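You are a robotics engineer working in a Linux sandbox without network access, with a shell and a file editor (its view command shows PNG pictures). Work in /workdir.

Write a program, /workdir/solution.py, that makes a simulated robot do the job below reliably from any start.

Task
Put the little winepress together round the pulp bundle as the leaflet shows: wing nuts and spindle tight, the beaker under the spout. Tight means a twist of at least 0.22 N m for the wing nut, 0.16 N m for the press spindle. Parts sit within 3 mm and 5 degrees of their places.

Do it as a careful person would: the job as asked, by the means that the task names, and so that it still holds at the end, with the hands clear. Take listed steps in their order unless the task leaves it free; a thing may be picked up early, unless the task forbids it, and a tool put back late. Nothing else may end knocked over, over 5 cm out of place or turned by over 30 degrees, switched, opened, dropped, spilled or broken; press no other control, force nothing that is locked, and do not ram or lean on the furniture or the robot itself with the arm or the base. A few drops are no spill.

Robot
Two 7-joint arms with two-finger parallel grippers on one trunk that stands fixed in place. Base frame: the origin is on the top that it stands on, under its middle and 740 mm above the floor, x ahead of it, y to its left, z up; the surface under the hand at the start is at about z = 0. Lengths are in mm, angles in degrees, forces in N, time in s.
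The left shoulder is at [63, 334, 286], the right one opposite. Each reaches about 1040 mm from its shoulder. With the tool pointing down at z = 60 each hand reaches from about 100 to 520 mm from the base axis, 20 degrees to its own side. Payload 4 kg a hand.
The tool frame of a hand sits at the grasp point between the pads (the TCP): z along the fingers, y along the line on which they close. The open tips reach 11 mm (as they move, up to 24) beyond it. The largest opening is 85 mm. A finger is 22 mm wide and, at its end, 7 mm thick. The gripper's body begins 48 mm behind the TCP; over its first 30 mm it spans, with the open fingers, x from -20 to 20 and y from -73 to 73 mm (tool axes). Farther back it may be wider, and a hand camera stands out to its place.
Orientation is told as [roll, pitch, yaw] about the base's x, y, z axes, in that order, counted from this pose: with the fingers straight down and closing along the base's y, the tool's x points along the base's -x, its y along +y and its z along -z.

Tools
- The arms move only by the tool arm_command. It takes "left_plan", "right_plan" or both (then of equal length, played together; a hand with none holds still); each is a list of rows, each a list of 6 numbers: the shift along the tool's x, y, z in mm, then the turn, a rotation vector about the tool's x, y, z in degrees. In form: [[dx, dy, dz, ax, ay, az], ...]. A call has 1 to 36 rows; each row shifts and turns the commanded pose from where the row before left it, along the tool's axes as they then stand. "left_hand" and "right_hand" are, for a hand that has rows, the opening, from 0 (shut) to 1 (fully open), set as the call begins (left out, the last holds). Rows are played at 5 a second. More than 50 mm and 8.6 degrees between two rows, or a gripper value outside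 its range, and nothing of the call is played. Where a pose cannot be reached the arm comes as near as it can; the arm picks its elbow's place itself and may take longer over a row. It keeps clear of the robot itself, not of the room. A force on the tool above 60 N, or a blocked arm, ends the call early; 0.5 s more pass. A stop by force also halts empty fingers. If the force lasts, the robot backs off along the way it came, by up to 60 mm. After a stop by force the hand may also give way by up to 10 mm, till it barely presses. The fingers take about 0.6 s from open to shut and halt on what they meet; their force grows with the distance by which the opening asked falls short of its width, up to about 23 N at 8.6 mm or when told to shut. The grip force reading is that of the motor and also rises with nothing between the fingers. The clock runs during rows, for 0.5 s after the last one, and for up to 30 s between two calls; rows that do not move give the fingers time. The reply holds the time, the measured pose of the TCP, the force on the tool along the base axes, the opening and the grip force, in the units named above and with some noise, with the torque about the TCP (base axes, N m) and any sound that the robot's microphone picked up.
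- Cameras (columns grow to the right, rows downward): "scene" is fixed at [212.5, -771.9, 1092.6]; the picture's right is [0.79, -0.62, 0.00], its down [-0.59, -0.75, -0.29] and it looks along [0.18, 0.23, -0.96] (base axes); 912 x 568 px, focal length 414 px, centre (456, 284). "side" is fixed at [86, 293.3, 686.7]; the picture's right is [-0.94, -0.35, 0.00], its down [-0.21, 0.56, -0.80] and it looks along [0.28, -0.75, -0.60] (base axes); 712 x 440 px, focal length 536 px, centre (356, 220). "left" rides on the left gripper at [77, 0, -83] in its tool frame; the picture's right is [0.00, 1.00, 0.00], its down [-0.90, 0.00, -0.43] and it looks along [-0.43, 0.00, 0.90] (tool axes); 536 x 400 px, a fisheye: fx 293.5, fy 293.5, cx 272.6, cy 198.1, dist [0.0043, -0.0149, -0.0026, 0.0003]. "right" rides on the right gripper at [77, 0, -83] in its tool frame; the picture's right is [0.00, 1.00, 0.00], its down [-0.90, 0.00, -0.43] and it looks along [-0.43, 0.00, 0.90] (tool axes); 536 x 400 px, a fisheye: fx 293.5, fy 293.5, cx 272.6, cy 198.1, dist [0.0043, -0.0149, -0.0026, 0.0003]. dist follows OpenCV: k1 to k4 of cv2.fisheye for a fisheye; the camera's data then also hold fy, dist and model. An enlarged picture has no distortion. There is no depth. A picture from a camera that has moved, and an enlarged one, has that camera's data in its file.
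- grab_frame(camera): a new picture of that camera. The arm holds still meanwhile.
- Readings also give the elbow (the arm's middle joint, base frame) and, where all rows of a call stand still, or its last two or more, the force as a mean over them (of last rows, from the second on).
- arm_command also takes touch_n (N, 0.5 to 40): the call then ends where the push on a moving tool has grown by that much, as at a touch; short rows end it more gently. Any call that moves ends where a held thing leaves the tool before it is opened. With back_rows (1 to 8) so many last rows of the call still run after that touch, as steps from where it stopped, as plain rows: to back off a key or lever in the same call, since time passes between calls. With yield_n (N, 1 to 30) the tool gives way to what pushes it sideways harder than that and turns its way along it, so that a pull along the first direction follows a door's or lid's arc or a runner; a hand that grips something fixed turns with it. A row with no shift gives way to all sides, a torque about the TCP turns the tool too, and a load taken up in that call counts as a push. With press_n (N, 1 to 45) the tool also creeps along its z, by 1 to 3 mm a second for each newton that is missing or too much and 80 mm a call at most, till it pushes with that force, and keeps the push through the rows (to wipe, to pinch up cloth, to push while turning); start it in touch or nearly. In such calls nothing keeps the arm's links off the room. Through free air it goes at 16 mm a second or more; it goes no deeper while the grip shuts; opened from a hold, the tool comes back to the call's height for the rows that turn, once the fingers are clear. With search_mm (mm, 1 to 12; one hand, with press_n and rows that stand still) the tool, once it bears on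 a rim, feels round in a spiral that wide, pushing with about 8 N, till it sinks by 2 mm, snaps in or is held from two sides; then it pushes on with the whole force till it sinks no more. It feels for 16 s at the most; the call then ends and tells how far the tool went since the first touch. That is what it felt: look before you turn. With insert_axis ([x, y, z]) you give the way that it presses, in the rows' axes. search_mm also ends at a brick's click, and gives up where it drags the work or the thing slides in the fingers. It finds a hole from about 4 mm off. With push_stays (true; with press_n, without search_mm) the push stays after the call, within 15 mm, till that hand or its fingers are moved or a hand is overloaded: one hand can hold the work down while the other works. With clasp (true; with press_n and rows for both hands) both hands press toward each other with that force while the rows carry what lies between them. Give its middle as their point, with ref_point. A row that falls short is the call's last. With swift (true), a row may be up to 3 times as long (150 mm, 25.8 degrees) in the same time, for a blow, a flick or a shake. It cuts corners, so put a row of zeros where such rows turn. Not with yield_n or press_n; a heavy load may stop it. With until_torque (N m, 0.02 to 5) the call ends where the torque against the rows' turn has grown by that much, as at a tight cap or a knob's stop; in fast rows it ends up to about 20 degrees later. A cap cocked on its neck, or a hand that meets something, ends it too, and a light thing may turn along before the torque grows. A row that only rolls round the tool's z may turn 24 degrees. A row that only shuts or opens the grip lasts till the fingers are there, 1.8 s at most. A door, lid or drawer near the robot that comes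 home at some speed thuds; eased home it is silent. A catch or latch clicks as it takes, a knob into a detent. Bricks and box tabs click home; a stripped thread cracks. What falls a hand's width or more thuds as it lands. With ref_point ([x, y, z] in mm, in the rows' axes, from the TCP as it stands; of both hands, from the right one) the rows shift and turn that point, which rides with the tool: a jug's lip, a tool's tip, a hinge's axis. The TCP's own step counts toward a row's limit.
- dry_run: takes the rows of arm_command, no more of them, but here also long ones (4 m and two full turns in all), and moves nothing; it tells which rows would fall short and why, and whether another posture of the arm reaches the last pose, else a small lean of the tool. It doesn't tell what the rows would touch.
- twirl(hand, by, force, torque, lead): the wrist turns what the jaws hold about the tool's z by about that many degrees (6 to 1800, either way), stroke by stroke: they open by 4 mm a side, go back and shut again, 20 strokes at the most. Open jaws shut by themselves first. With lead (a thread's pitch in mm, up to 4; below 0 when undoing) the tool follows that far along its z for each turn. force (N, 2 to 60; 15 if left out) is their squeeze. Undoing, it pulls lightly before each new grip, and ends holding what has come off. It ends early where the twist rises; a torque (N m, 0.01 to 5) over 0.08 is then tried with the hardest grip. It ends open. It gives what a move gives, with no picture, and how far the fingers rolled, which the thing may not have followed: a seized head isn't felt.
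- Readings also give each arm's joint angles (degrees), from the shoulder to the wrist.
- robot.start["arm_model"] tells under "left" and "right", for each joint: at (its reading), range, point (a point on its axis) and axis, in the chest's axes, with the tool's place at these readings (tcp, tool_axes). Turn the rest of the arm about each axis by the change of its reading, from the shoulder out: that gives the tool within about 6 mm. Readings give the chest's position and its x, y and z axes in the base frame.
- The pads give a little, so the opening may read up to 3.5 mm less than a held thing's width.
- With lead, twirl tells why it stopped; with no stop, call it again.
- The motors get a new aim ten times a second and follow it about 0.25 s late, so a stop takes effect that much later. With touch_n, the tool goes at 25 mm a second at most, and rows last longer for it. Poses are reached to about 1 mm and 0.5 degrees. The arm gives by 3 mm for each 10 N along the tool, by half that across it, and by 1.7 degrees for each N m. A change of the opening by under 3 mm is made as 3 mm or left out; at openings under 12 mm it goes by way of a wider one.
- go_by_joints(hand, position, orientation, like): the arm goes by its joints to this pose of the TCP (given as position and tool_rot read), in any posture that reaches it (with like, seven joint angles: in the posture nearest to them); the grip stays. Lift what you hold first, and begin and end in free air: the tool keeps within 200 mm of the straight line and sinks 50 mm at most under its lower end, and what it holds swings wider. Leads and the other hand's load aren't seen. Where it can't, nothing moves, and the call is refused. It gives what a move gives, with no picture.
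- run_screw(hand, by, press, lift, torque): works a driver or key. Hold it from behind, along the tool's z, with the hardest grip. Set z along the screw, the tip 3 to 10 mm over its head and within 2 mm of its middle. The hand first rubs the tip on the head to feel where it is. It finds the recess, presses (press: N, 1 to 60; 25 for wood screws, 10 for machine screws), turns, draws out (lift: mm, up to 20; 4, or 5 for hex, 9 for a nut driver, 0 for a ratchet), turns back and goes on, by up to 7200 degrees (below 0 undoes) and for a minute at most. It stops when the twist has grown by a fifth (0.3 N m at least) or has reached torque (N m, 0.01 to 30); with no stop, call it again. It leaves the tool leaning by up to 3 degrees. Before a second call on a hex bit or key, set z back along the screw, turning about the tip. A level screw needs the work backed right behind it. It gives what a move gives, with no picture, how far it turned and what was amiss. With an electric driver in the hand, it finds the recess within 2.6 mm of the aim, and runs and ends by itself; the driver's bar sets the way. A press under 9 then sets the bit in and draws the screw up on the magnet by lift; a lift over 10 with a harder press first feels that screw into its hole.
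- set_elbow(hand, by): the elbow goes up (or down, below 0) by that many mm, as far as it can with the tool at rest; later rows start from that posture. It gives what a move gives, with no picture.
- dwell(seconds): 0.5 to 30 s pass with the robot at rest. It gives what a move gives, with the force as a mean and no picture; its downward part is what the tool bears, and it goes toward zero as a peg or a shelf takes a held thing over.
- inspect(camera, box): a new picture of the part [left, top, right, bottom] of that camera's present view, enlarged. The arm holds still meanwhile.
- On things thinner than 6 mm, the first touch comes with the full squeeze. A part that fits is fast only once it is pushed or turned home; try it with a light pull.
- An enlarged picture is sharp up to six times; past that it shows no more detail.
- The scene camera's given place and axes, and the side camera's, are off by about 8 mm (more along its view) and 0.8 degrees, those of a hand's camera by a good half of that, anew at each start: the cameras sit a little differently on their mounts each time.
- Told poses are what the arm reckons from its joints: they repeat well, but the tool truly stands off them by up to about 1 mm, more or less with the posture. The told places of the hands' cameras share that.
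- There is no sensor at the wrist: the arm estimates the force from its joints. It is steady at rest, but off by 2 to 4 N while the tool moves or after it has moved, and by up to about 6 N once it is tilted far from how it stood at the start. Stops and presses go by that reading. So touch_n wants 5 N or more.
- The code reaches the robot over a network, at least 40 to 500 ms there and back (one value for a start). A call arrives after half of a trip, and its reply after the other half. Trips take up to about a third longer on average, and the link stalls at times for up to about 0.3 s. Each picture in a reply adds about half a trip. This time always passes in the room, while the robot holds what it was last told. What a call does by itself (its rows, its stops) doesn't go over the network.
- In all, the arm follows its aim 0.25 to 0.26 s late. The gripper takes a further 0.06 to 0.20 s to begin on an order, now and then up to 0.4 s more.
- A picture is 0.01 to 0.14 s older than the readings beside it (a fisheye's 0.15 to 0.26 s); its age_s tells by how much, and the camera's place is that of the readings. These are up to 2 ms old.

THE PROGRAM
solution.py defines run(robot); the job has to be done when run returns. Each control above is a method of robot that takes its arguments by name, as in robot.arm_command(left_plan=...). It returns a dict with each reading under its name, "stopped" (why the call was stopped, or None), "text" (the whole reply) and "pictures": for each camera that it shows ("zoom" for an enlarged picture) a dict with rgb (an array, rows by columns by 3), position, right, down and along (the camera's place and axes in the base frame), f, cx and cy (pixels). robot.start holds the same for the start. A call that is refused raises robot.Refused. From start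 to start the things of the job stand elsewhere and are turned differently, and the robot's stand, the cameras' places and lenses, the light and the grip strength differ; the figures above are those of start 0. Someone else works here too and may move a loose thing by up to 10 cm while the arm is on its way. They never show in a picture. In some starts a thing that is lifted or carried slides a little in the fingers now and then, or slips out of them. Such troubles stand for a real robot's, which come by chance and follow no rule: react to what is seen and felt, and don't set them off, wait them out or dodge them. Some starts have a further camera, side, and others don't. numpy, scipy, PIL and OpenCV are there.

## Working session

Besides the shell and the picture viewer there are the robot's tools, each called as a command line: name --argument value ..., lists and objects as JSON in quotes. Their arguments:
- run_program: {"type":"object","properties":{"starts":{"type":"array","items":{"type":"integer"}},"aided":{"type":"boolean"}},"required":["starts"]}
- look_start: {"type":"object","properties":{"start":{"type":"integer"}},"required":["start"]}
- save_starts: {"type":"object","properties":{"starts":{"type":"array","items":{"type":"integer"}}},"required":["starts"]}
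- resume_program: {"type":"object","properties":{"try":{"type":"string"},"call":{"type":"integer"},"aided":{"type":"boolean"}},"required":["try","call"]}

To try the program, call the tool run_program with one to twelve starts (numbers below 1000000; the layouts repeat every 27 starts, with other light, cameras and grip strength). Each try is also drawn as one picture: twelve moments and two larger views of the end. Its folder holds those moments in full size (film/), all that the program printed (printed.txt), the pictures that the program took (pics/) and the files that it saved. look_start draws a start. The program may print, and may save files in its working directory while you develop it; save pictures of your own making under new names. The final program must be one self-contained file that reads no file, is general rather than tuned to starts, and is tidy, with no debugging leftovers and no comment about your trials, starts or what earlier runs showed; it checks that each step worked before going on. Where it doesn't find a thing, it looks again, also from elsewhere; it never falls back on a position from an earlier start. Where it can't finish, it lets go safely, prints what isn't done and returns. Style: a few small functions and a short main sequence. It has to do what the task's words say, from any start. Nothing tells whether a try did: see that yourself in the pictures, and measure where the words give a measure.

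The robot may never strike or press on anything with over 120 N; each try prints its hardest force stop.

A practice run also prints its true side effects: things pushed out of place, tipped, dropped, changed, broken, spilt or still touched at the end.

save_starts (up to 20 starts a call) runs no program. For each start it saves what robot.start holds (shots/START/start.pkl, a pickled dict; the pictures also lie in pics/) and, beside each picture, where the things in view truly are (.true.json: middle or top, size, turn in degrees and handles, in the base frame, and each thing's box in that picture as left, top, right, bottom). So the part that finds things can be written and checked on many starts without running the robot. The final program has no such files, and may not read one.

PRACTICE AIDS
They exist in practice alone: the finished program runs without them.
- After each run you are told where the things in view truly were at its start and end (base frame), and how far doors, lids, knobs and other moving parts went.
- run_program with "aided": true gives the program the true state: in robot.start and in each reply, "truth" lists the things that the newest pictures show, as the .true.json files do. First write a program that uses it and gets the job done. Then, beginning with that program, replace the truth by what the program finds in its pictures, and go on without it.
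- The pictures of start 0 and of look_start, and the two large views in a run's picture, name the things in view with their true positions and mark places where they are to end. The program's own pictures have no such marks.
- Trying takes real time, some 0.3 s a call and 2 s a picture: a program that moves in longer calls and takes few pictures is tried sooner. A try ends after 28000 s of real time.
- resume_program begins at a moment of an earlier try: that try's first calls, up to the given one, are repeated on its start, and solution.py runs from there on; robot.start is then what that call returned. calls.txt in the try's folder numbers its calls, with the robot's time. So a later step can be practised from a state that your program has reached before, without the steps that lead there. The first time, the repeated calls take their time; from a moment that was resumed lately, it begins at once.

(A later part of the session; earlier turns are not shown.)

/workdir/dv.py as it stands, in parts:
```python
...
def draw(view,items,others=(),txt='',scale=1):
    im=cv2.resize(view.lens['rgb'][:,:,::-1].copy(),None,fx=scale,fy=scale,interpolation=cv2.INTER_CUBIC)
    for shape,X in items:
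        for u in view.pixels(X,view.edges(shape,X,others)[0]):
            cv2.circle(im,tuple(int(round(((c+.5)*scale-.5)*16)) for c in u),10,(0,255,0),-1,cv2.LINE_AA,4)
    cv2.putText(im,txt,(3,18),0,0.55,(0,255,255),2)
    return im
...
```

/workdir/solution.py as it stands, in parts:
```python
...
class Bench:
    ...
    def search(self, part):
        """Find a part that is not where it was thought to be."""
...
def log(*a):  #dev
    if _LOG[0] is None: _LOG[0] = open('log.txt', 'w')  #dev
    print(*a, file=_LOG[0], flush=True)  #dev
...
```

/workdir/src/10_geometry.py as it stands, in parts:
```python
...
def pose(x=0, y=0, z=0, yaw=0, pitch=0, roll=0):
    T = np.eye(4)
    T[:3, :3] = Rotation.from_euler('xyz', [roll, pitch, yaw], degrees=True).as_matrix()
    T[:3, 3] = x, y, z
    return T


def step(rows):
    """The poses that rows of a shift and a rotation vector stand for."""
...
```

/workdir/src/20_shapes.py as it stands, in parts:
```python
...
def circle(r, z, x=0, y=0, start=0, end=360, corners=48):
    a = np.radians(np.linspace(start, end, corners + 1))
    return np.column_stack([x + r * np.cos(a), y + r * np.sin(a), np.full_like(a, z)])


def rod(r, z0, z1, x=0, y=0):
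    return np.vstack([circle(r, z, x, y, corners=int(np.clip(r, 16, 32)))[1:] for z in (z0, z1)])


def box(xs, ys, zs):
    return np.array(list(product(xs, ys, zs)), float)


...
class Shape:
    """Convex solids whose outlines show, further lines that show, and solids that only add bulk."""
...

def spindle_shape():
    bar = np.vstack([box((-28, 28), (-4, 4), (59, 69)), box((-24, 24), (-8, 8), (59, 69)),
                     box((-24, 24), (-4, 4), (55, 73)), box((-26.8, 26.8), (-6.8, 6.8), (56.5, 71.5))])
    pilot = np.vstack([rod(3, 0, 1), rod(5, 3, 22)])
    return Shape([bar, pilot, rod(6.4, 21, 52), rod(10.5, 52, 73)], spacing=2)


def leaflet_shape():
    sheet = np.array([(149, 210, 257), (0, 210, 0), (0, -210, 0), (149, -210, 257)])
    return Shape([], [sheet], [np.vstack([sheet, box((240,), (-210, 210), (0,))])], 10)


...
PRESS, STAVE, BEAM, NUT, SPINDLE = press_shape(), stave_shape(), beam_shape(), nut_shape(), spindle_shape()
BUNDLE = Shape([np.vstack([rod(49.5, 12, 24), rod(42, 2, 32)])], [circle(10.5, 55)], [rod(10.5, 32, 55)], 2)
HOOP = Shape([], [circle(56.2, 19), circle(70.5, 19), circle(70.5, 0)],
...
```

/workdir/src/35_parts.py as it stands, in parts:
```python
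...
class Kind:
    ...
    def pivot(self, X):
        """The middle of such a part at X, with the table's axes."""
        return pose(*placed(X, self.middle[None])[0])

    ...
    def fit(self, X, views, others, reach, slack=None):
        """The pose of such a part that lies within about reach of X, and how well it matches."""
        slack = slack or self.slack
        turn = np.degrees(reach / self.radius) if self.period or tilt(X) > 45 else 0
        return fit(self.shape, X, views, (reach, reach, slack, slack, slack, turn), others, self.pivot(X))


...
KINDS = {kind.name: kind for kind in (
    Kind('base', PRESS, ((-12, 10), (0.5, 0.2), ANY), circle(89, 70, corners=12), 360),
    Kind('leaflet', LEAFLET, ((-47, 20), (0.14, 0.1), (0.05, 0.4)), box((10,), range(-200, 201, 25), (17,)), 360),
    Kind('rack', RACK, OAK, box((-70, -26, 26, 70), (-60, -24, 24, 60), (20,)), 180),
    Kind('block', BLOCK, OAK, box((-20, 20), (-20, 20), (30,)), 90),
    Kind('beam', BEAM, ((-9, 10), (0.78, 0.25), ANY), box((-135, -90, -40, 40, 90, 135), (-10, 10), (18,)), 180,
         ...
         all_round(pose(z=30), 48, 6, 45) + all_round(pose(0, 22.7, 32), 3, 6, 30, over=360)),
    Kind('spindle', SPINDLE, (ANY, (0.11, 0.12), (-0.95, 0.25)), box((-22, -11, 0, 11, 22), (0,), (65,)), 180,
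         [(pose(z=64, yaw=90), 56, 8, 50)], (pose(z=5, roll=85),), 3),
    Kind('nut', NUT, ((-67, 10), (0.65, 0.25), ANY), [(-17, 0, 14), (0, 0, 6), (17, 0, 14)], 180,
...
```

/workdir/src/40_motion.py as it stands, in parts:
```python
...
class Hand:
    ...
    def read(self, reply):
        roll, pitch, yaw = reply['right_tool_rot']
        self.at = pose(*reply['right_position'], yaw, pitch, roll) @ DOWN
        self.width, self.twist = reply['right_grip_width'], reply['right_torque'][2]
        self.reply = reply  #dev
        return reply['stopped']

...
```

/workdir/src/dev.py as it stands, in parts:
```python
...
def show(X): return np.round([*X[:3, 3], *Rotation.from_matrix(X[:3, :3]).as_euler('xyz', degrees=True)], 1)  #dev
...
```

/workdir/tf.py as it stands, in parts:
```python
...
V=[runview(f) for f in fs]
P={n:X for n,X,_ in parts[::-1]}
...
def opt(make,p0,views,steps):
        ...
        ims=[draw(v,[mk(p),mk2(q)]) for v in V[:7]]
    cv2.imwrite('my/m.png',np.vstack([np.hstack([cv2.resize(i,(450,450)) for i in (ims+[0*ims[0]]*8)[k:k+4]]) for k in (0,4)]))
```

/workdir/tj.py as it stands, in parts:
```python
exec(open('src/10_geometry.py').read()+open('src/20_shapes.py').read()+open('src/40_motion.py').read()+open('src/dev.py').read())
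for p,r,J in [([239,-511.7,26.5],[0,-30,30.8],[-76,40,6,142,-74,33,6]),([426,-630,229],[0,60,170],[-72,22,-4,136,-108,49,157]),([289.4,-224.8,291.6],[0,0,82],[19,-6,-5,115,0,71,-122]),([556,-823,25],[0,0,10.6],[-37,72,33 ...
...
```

View /workdir/my/m.png

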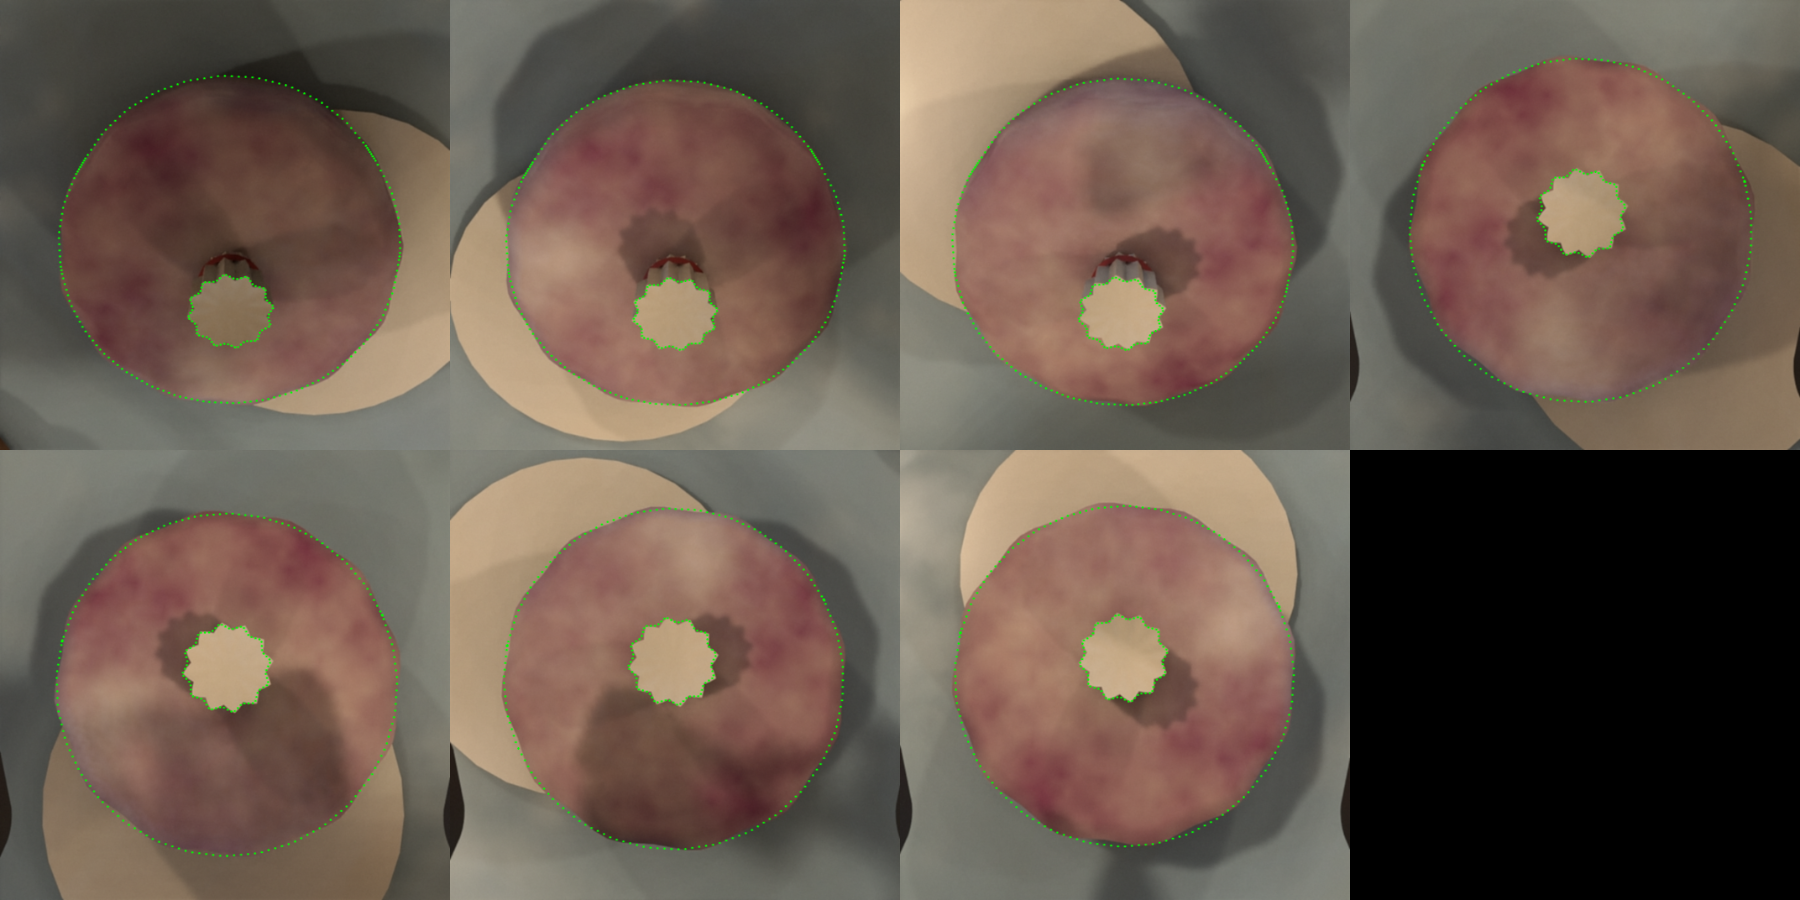

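```bash
cd /workdir && python3 - <<'E'
s=open('tf.py').read()
s=s.replace("    cv2.imwrite(","""    if sys.argv[1]=='spindle':
        def sh(p):
            L,z0,z1,t,rh,zh,rt,zt,rp,c,cone=p
            bar=np.vstack([box((-L,L),(c-t,t-c),(z0+c,z1-c)),box((c-L,L-c),(-t,t),(z0+c,z1-c)),box((c-L,L-c),(c-t,t-c),(z0,z1)),box((.3*c-L,L-.3*c),(.3*c-t,t-.3*c),(z0+.3*c,z1-.3*c))])
            return Shape([bar,np.vstack([rod(rp-2.5,0,1),rod(rp,cone,zt)]),rod(rt,zt,zh),rod(rh,zh,z1)],spacing=1.5)
        K=KINDS['spindle']; vs=V[7:10]
        X,q=fit(SPINDLE,P['spindle'],vs,(3,3,4,5,5,3),(),K.pivot(P['spindle'])); print(show(X),q)
        def mk(p): return sh(p[:11]),X@step(p[11:])
        p=opt(mk,[28,55,73,7,10,52,6.4,21,5,3,3,0,0,0,0,0,0],vs,[1]*11+[1]*6); print(show(mk(p)[1]))
        ims=[draw(v,[mk(p)]) for v in vs]
    if sys.argv[1]=='nut':
        K=KINDS['nut']; vs=V[19:24]; X0=[X for n,X,_ in parts if n=='nut'][0]
        X,q=fit(NUT,X0,vs,(3,3,4,5,5,3),(),K.pivot(X0)); print(show(X),q)
        ims=[draw(v,[(NUT,X)]) for v in vs]
        for v in vs: Y,q=K.fit(X@pose(2,1,1,3),[v],(),4); print(show(Y),q)
    cv2.imwrite(""")
open('tf.py','w').write(s)
E
time python3 tf.py spindle; cp my/m.png my/m1.png; python3 tf.py nut; python3 -c "
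import cv2,numpy as np
a=cv2.imread('my/m1.png');b=cv2.imread('my/m.png'); a=cv2.resize(a[:450,:1350],(1800,600)); cv2.imwrite('my/m.png',np.vstack([a,b[:450]]))"
```

```text
[ 451.8 -729.9    2.6   82.5   -3.4  -82.8] 0.20005381187246907
4 0.159 [27.0, 56.33, 71.67, 7.75, 12.0, 51.75, 7.4, 20.0, 1.5, 2.75, 4.0, 0.0, 0.17, 0.0, 1.0, 0.0, 0.33]
2 0.189 [27.0, 56.83, 71.67, 8.0, 12.12, 52.25, 7.65, 20.08, 1.5, 3.25, 4.0, 0.0, -0.21, 0.0, 1.0, -0.12, -0.42]
1 0.232 [27.3, 56.86, 72.12, 7.4, 11.65, 51.95, 7.6, 19.71, 1.35, 3.45, 3.9, 0.0, -0.23, 0.15, 1.0, -0.28, -0.17]
[ 451.7 -729.9    2.4   83.5   -3.3  -83.1]
[ 255.5 -502.8   10.3   92.5   -3.4  -58.3] 0.32210431263603184
[ 255.9 -502.9    8.    89.7   -2.7  -59.8] 0.42786643708442257
[ 255.5 -504.1   12.3   92.1   -3.8  -59.1] 0.4270077506301485
[ 255.7 -503.    10.6   91.8   -4.4  -58.2] 0.4064034693075151
[ 255.3 -502.5    9.1   91.3   -5.2  -58.1] 0.4759844245881842
[ 255.6 -502.9   10.5   92.1   -4.7  -59.1] 0.43131912101284775
real	0m19.701s
user	0m19.651s
sys	0m0.178s
```

View /workdir/my/m.png

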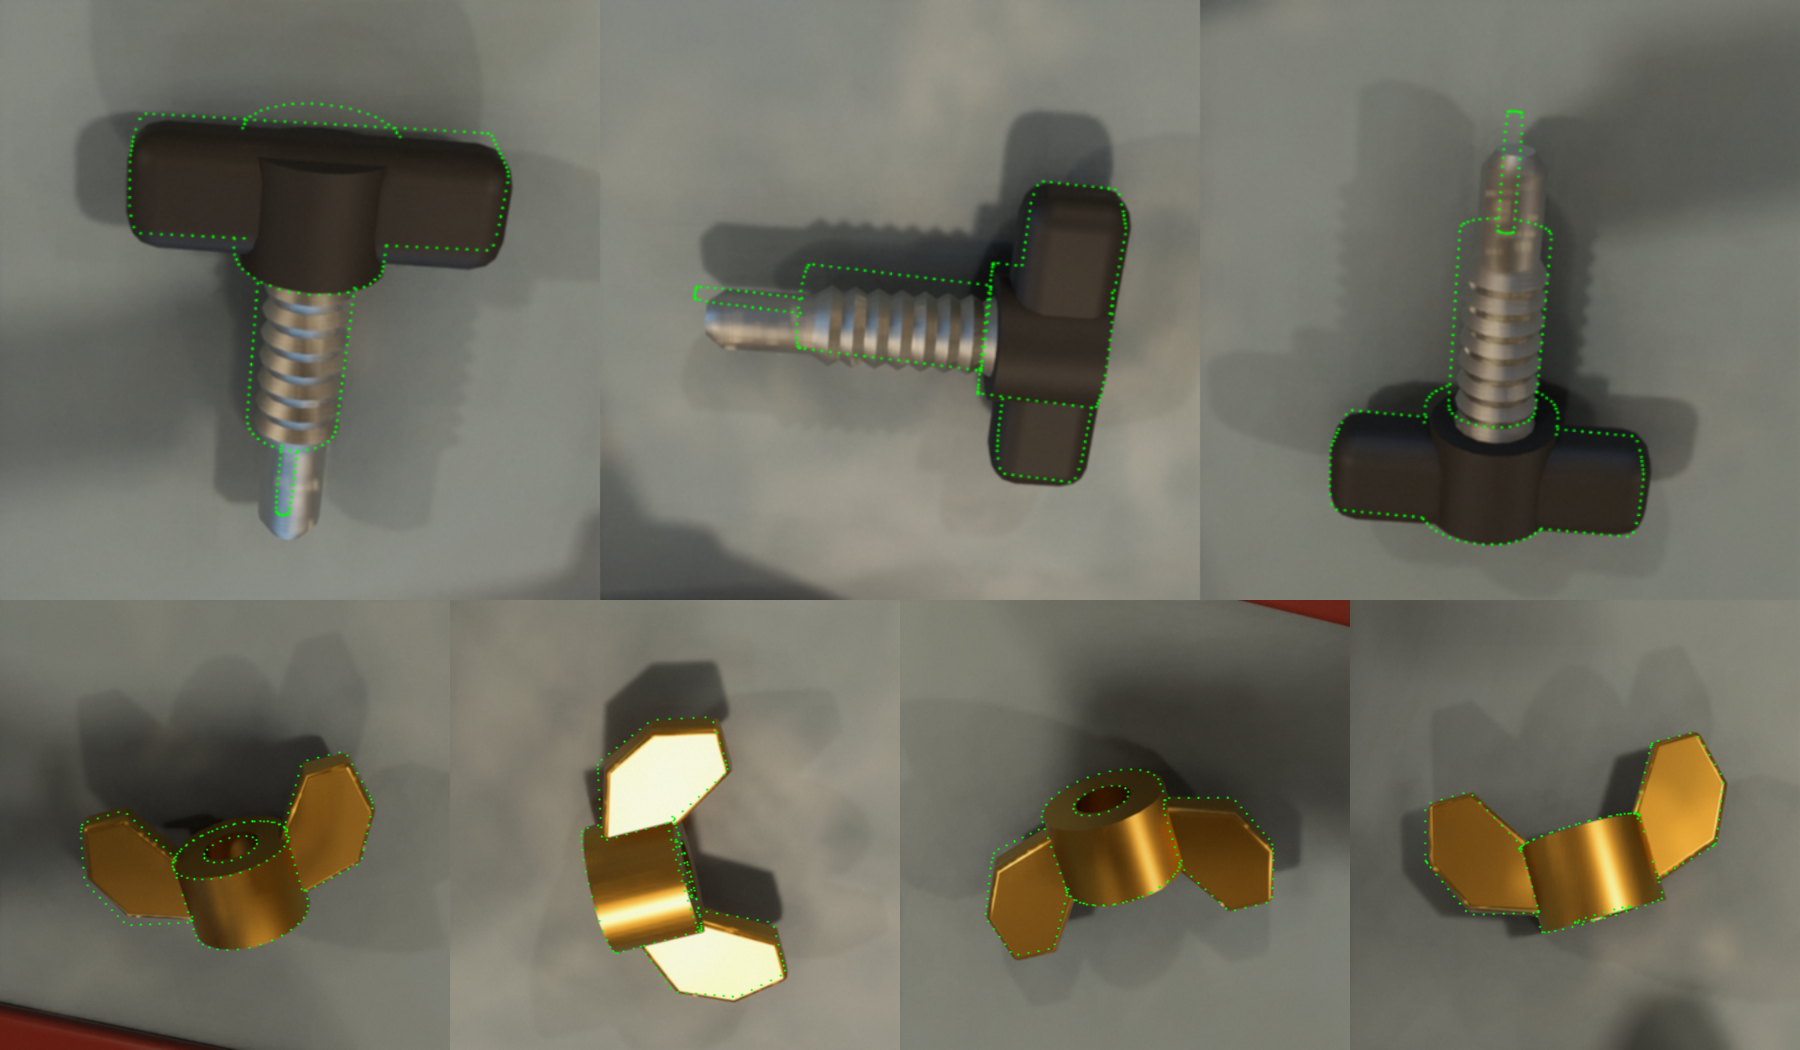

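```bash
cd /workdir && python3 - <<'E'
s=open('tf.py').read()
s=s.replace("X,q=fit(SPINDLE,P['spindle'],vs,(3,3,4,5,5,3),(),K.pivot(P['spindle']))","X0=pose(452,-730,10.5,-83,0,90); X,q=fit(SPINDLE,X0,vs,(2,2,1,1,1,2),(),K.pivot(X0))")
open('tf.py','w').write(s)
E
time python3 tf.py spindle; python3 -c "
import cv2,numpy as np
a=cv2.imread('my/m.png'); a=cv2.resize(a[:450,:1350],(1800,600)); cv2.imwrite('my/m.png',a)"
```

```text
[ 452.6 -729.1   10.5   90.3   -1.   -82.6] 0.19875647246040182
4 0.179 [27.0, 57.33, 72.0, 8.0, 11.0, 52.0, 5.73, 22.33, 2.5, 3.0, 4.5, 0.0, 0.0, 0.0, 0.0, 0.0, 0.92]
2 0.218 [27.0, 57.33, 72.0, 8.0, 10.88, 52.0, 5.73, 22.83, 2.5, 3.0, 4.0, -0.29, 0.42, 0.0, 0.25, 0.25, 0.42]
1 0.255 [27.22, 57.33, 71.95, 7.9, 10.62, 52.08, 5.73, 22.83, 2.5, 3.0, 3.92, -0.44, 0.47, 0.0, 0.1, 0.25, 0.57]
[ 452.5 -728.6   11.    90.4   -1.5  -82.3]
real	0m18.176s
user	0m18.033s
sys	0m0.161s
```

View /workdir/my/m.png

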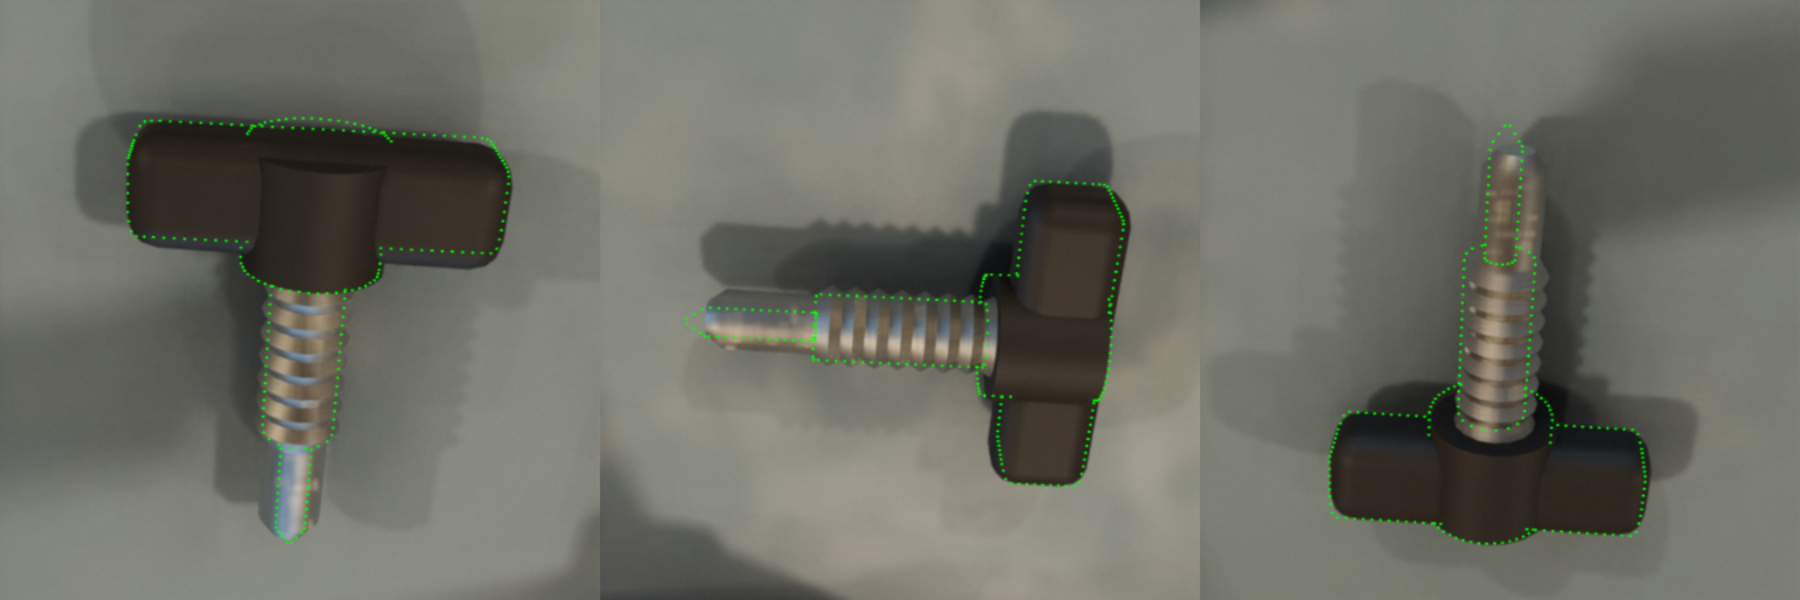

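```bash
cd /workdir && python3 - <<'E'
p='src/20_shapes.py'; s=open(p).read()
a=s.index('def spindle_shape'); b=s.index('def leaflet_shape')
s=s[:a]+'''def spindle_shape():
    bar = np.vstack([box((-x, x), (-y, y), (60.5 - z, 60.5 + z))
                     for x, y, z in ((27.3, 4.7, 5), (24.3, 7.7, 5), (24.3, 4.7, 8), (26.4, 6.8, 7.1))])
    pilot = np.vstack([rod(2.7, 0, 1), rod(5.2, 3, 21)])
    return Shape([bar, pilot, rod(6.4, 21, 49.5), rod(10.2, 49.5, 68)], spacing=1.5)


'''+s[b:]
s=s.replace("BUNDLE = Shape([np.vstack([rod(49.5, 12, 24), rod(42, 2, 32)])], [circle(10.5, 55)], [rod(10.5, 32, 55)], 2)",
"BUNDLE = Shape([np.vstack([rod(49.5, 9.5, 25), rod(47.5, 4, 31.5), rod(40, 0, 1)])], [circle(10.2, 55)] * 3,\n               [rod(10.2, 32, 55)])")
open(p,'w').write(s)
p='src/35_parts.py'; s=open(p).read()
s=s.replace("box((-22, -11, 0, 11, 22), (0,), (65,)), 180,\n         [(pose(z=64, yaw=90), 56, 8, 50)], (pose(z=5, roll=85),), 3)","box((-22, -11, 0, 11, 22), (0,), (60,)), 180,\n         [(pose(z=60.5, yaw=90), 54.5, 8, 50)], (pose(z=10.3, roll=90),), 3)")
open(p,'w').write(s)
s=open('tf.py').read()
s=s.replace("    cv2.imwrite(","""    if sys.argv[1]=='sp2':
        K=KINDS['spindle']; ims=[]
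        X0=pose(449,-729,10.5,-83,0,90); X,q=fit(SPINDLE,X0,V[7:10],(2,2,1,1,1,2),(),K.pivot(X0)); print(show(X),q)
        for v in V[7:10]: Y,q=K.fit(X@pose(2,1,1,3),[v],(),4); print(show(Y),q); ims.append(draw(v,[(SPINDLE,X)]))
        K=KINDS['bundle']; X=pose(165.2,-691.9,6.5)
        for v in V[:7]: Y,q=K.fit(X@pose(2,1,-1,3),[v],(),4); print(show(Y),round(q,2),show(fit(BUNDLE,X@pose(2,1,-1,3),[v],(4,4,3,.5,.5,0))[0]))
    cv2.imwrite(""")
open('tf.py','w').write(s)
E
time python3 tf.py sp2; python3 -c "
import cv2,numpy as np
a=cv2.imread('my/m.png'); a=cv2.resize(a[:450,:1350],(1500,500)); cv2.imwrite('my/m.png',a)"
```

```text
[ 448.6 -730.7   11.1   90.6   -1.5  -84. ] 0.24873497442457373
[ 448.9 -729.7   11.5   88.9   -2.9  -84. ] 0.33920112998955787
[ 448.4 -730.3   11.5   92.    -1.6  -84.1] 0.34575439071054254
[ 449.6 -730.5   15.1   92.7   -2.9  -83.5] 0.2904378391900706
[ 165.5 -691.9    6.1    0.7   -0.3    3. ] 0.3 [ 165.5 -692.     6.1    0.6   -0.3    3. ]
[ 165.2 -692.2    6.6   -0.3    1.     3. ] 0.32 [ 165.3 -692.2    6.9   -0.1    0.4    3. ]
[ 165.4 -692.5    6.1   -0.9   -0.5    3. ] 0.34 [ 165.4 -692.3    6.4   -0.3   -0.3    3. ]
[ 164.6 -691.1    5.3    0.4    1.4    3. ] 0.23 [ 164.5 -691.4    6.     0.5    0.3    3. ]
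[ 164.3 -692.     6.1   -0.     1.5    3. ] 0.24 [ 164.8 -692.     5.8    0.3   -0.4    3. ]
[ 165.9 -691.3    7.3    1.4   -1.5    3. ] 0.22 [ 164.8 -692.2    6.8    0.4   -0.2    3. ]
[ 166.1 -691.     5.4    1.4   -1.2    3. ] 0.26 [ 165.3 -691.6    6.7    0.8   -0.2    3. ]
real	0m2.660s
user	0m2.744s
sys	0m0.155s
```

View /workdir/my/m.png

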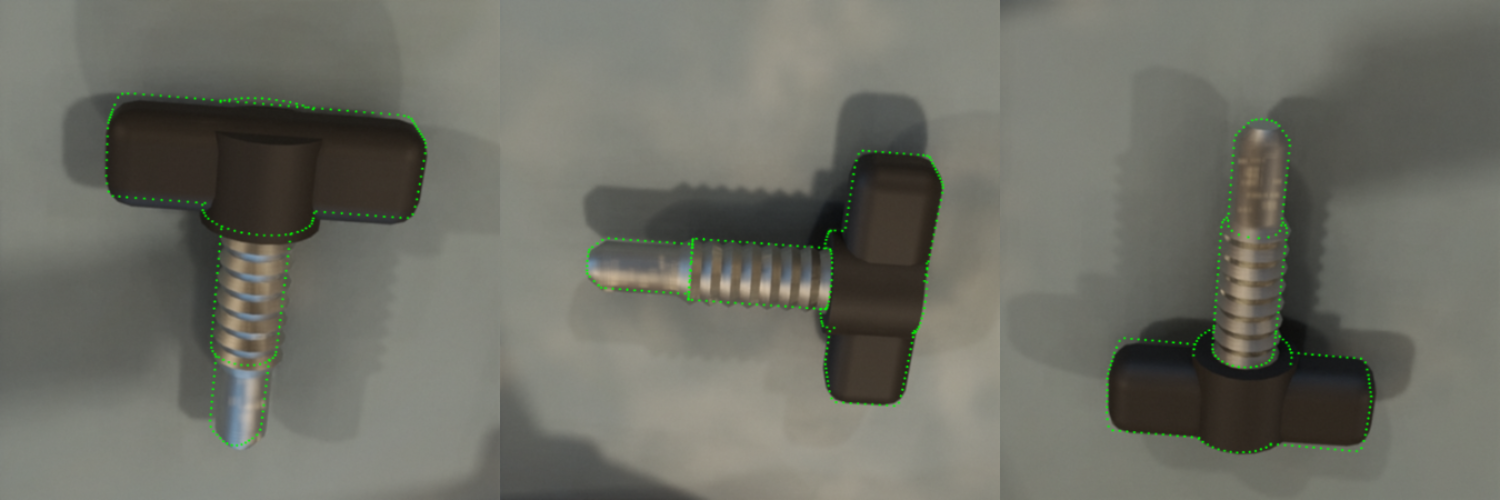

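```bash
cd /workdir; ls -l --time-style=full-iso runs/017_start27/{log.txt,solution.py,film.png} runs/016_start27/film.png runs/018_start27/film.png runs/019_start27/film.png; python3 - <<'E'
import re,numpy as np
E=[]
for l in open('runs/017_start27/log.txt'):
    m=re.search(r'err \[([^\]]*)\]',l)
    if m and 'stopped' not in l and 'touch' not in l: E.append(list(map(float,m[1].split())))
E=np.array(E); print(len(E),'rms',np.sqrt((E**2).mean(0)).round(2),'diff',np.sqrt((np.diff(E,axis=0)**2).mean(0)).round(2))
E
grep -l twirl runs/*/solution.py; grep -h 'until_torque' runs/*/printed.txt | head -3; ls runs
```

```text
-rw-r--r-- 1 agent agent 1486802 1970-01-01 00:00:00.000000000 +0000 runs/016_start27/film.png
-rw-r--r-- 1 agent agent 1669839 1970-01-01 00:00:00.000000000 +0000 runs/017_start27/film.png
-rw-r--r-- 1 agent agent   40650 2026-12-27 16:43:34.127857795 +0000 runs/017_start27/log.txt
-rw-r--r-- 1 agent agent   51137 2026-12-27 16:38:45.272860460 +0000 runs/017_start27/solution.py
-rw-r--r-- 1 agent agent 1686864 1970-01-01 00:00:00.000000000 +0000 runs/018_start27/film.png
-rw-r--r-- 1 agent agent 1702757 1970-01-01 00:00:00.000000000 +0000 runs/019_start27/film.png
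115 rms [0.84 1.   0.4  0.14 0.12 0.27] diff [0.67 0.73 0.45 0.17 0.13 0.18]
runs/009_start0/solution.py
runs/010_start0/solution.py
runs/011_start0/solution.py
003_start0
004_start0
005_start0
006_start12
006_start14
006_start19
006_start26
006_start3
006_start8
007_start0
008_start0
009_start0
010_start0
011_start0
012_start0
013_start0
014_start12
015_start27
015_start28
015_start29
015_start30
015_start31
015_start32
015_start33
015_start34
015_start35
015_start36
015_start37
015_start38
016_start27
017_start27
018_start27
019_start27
```

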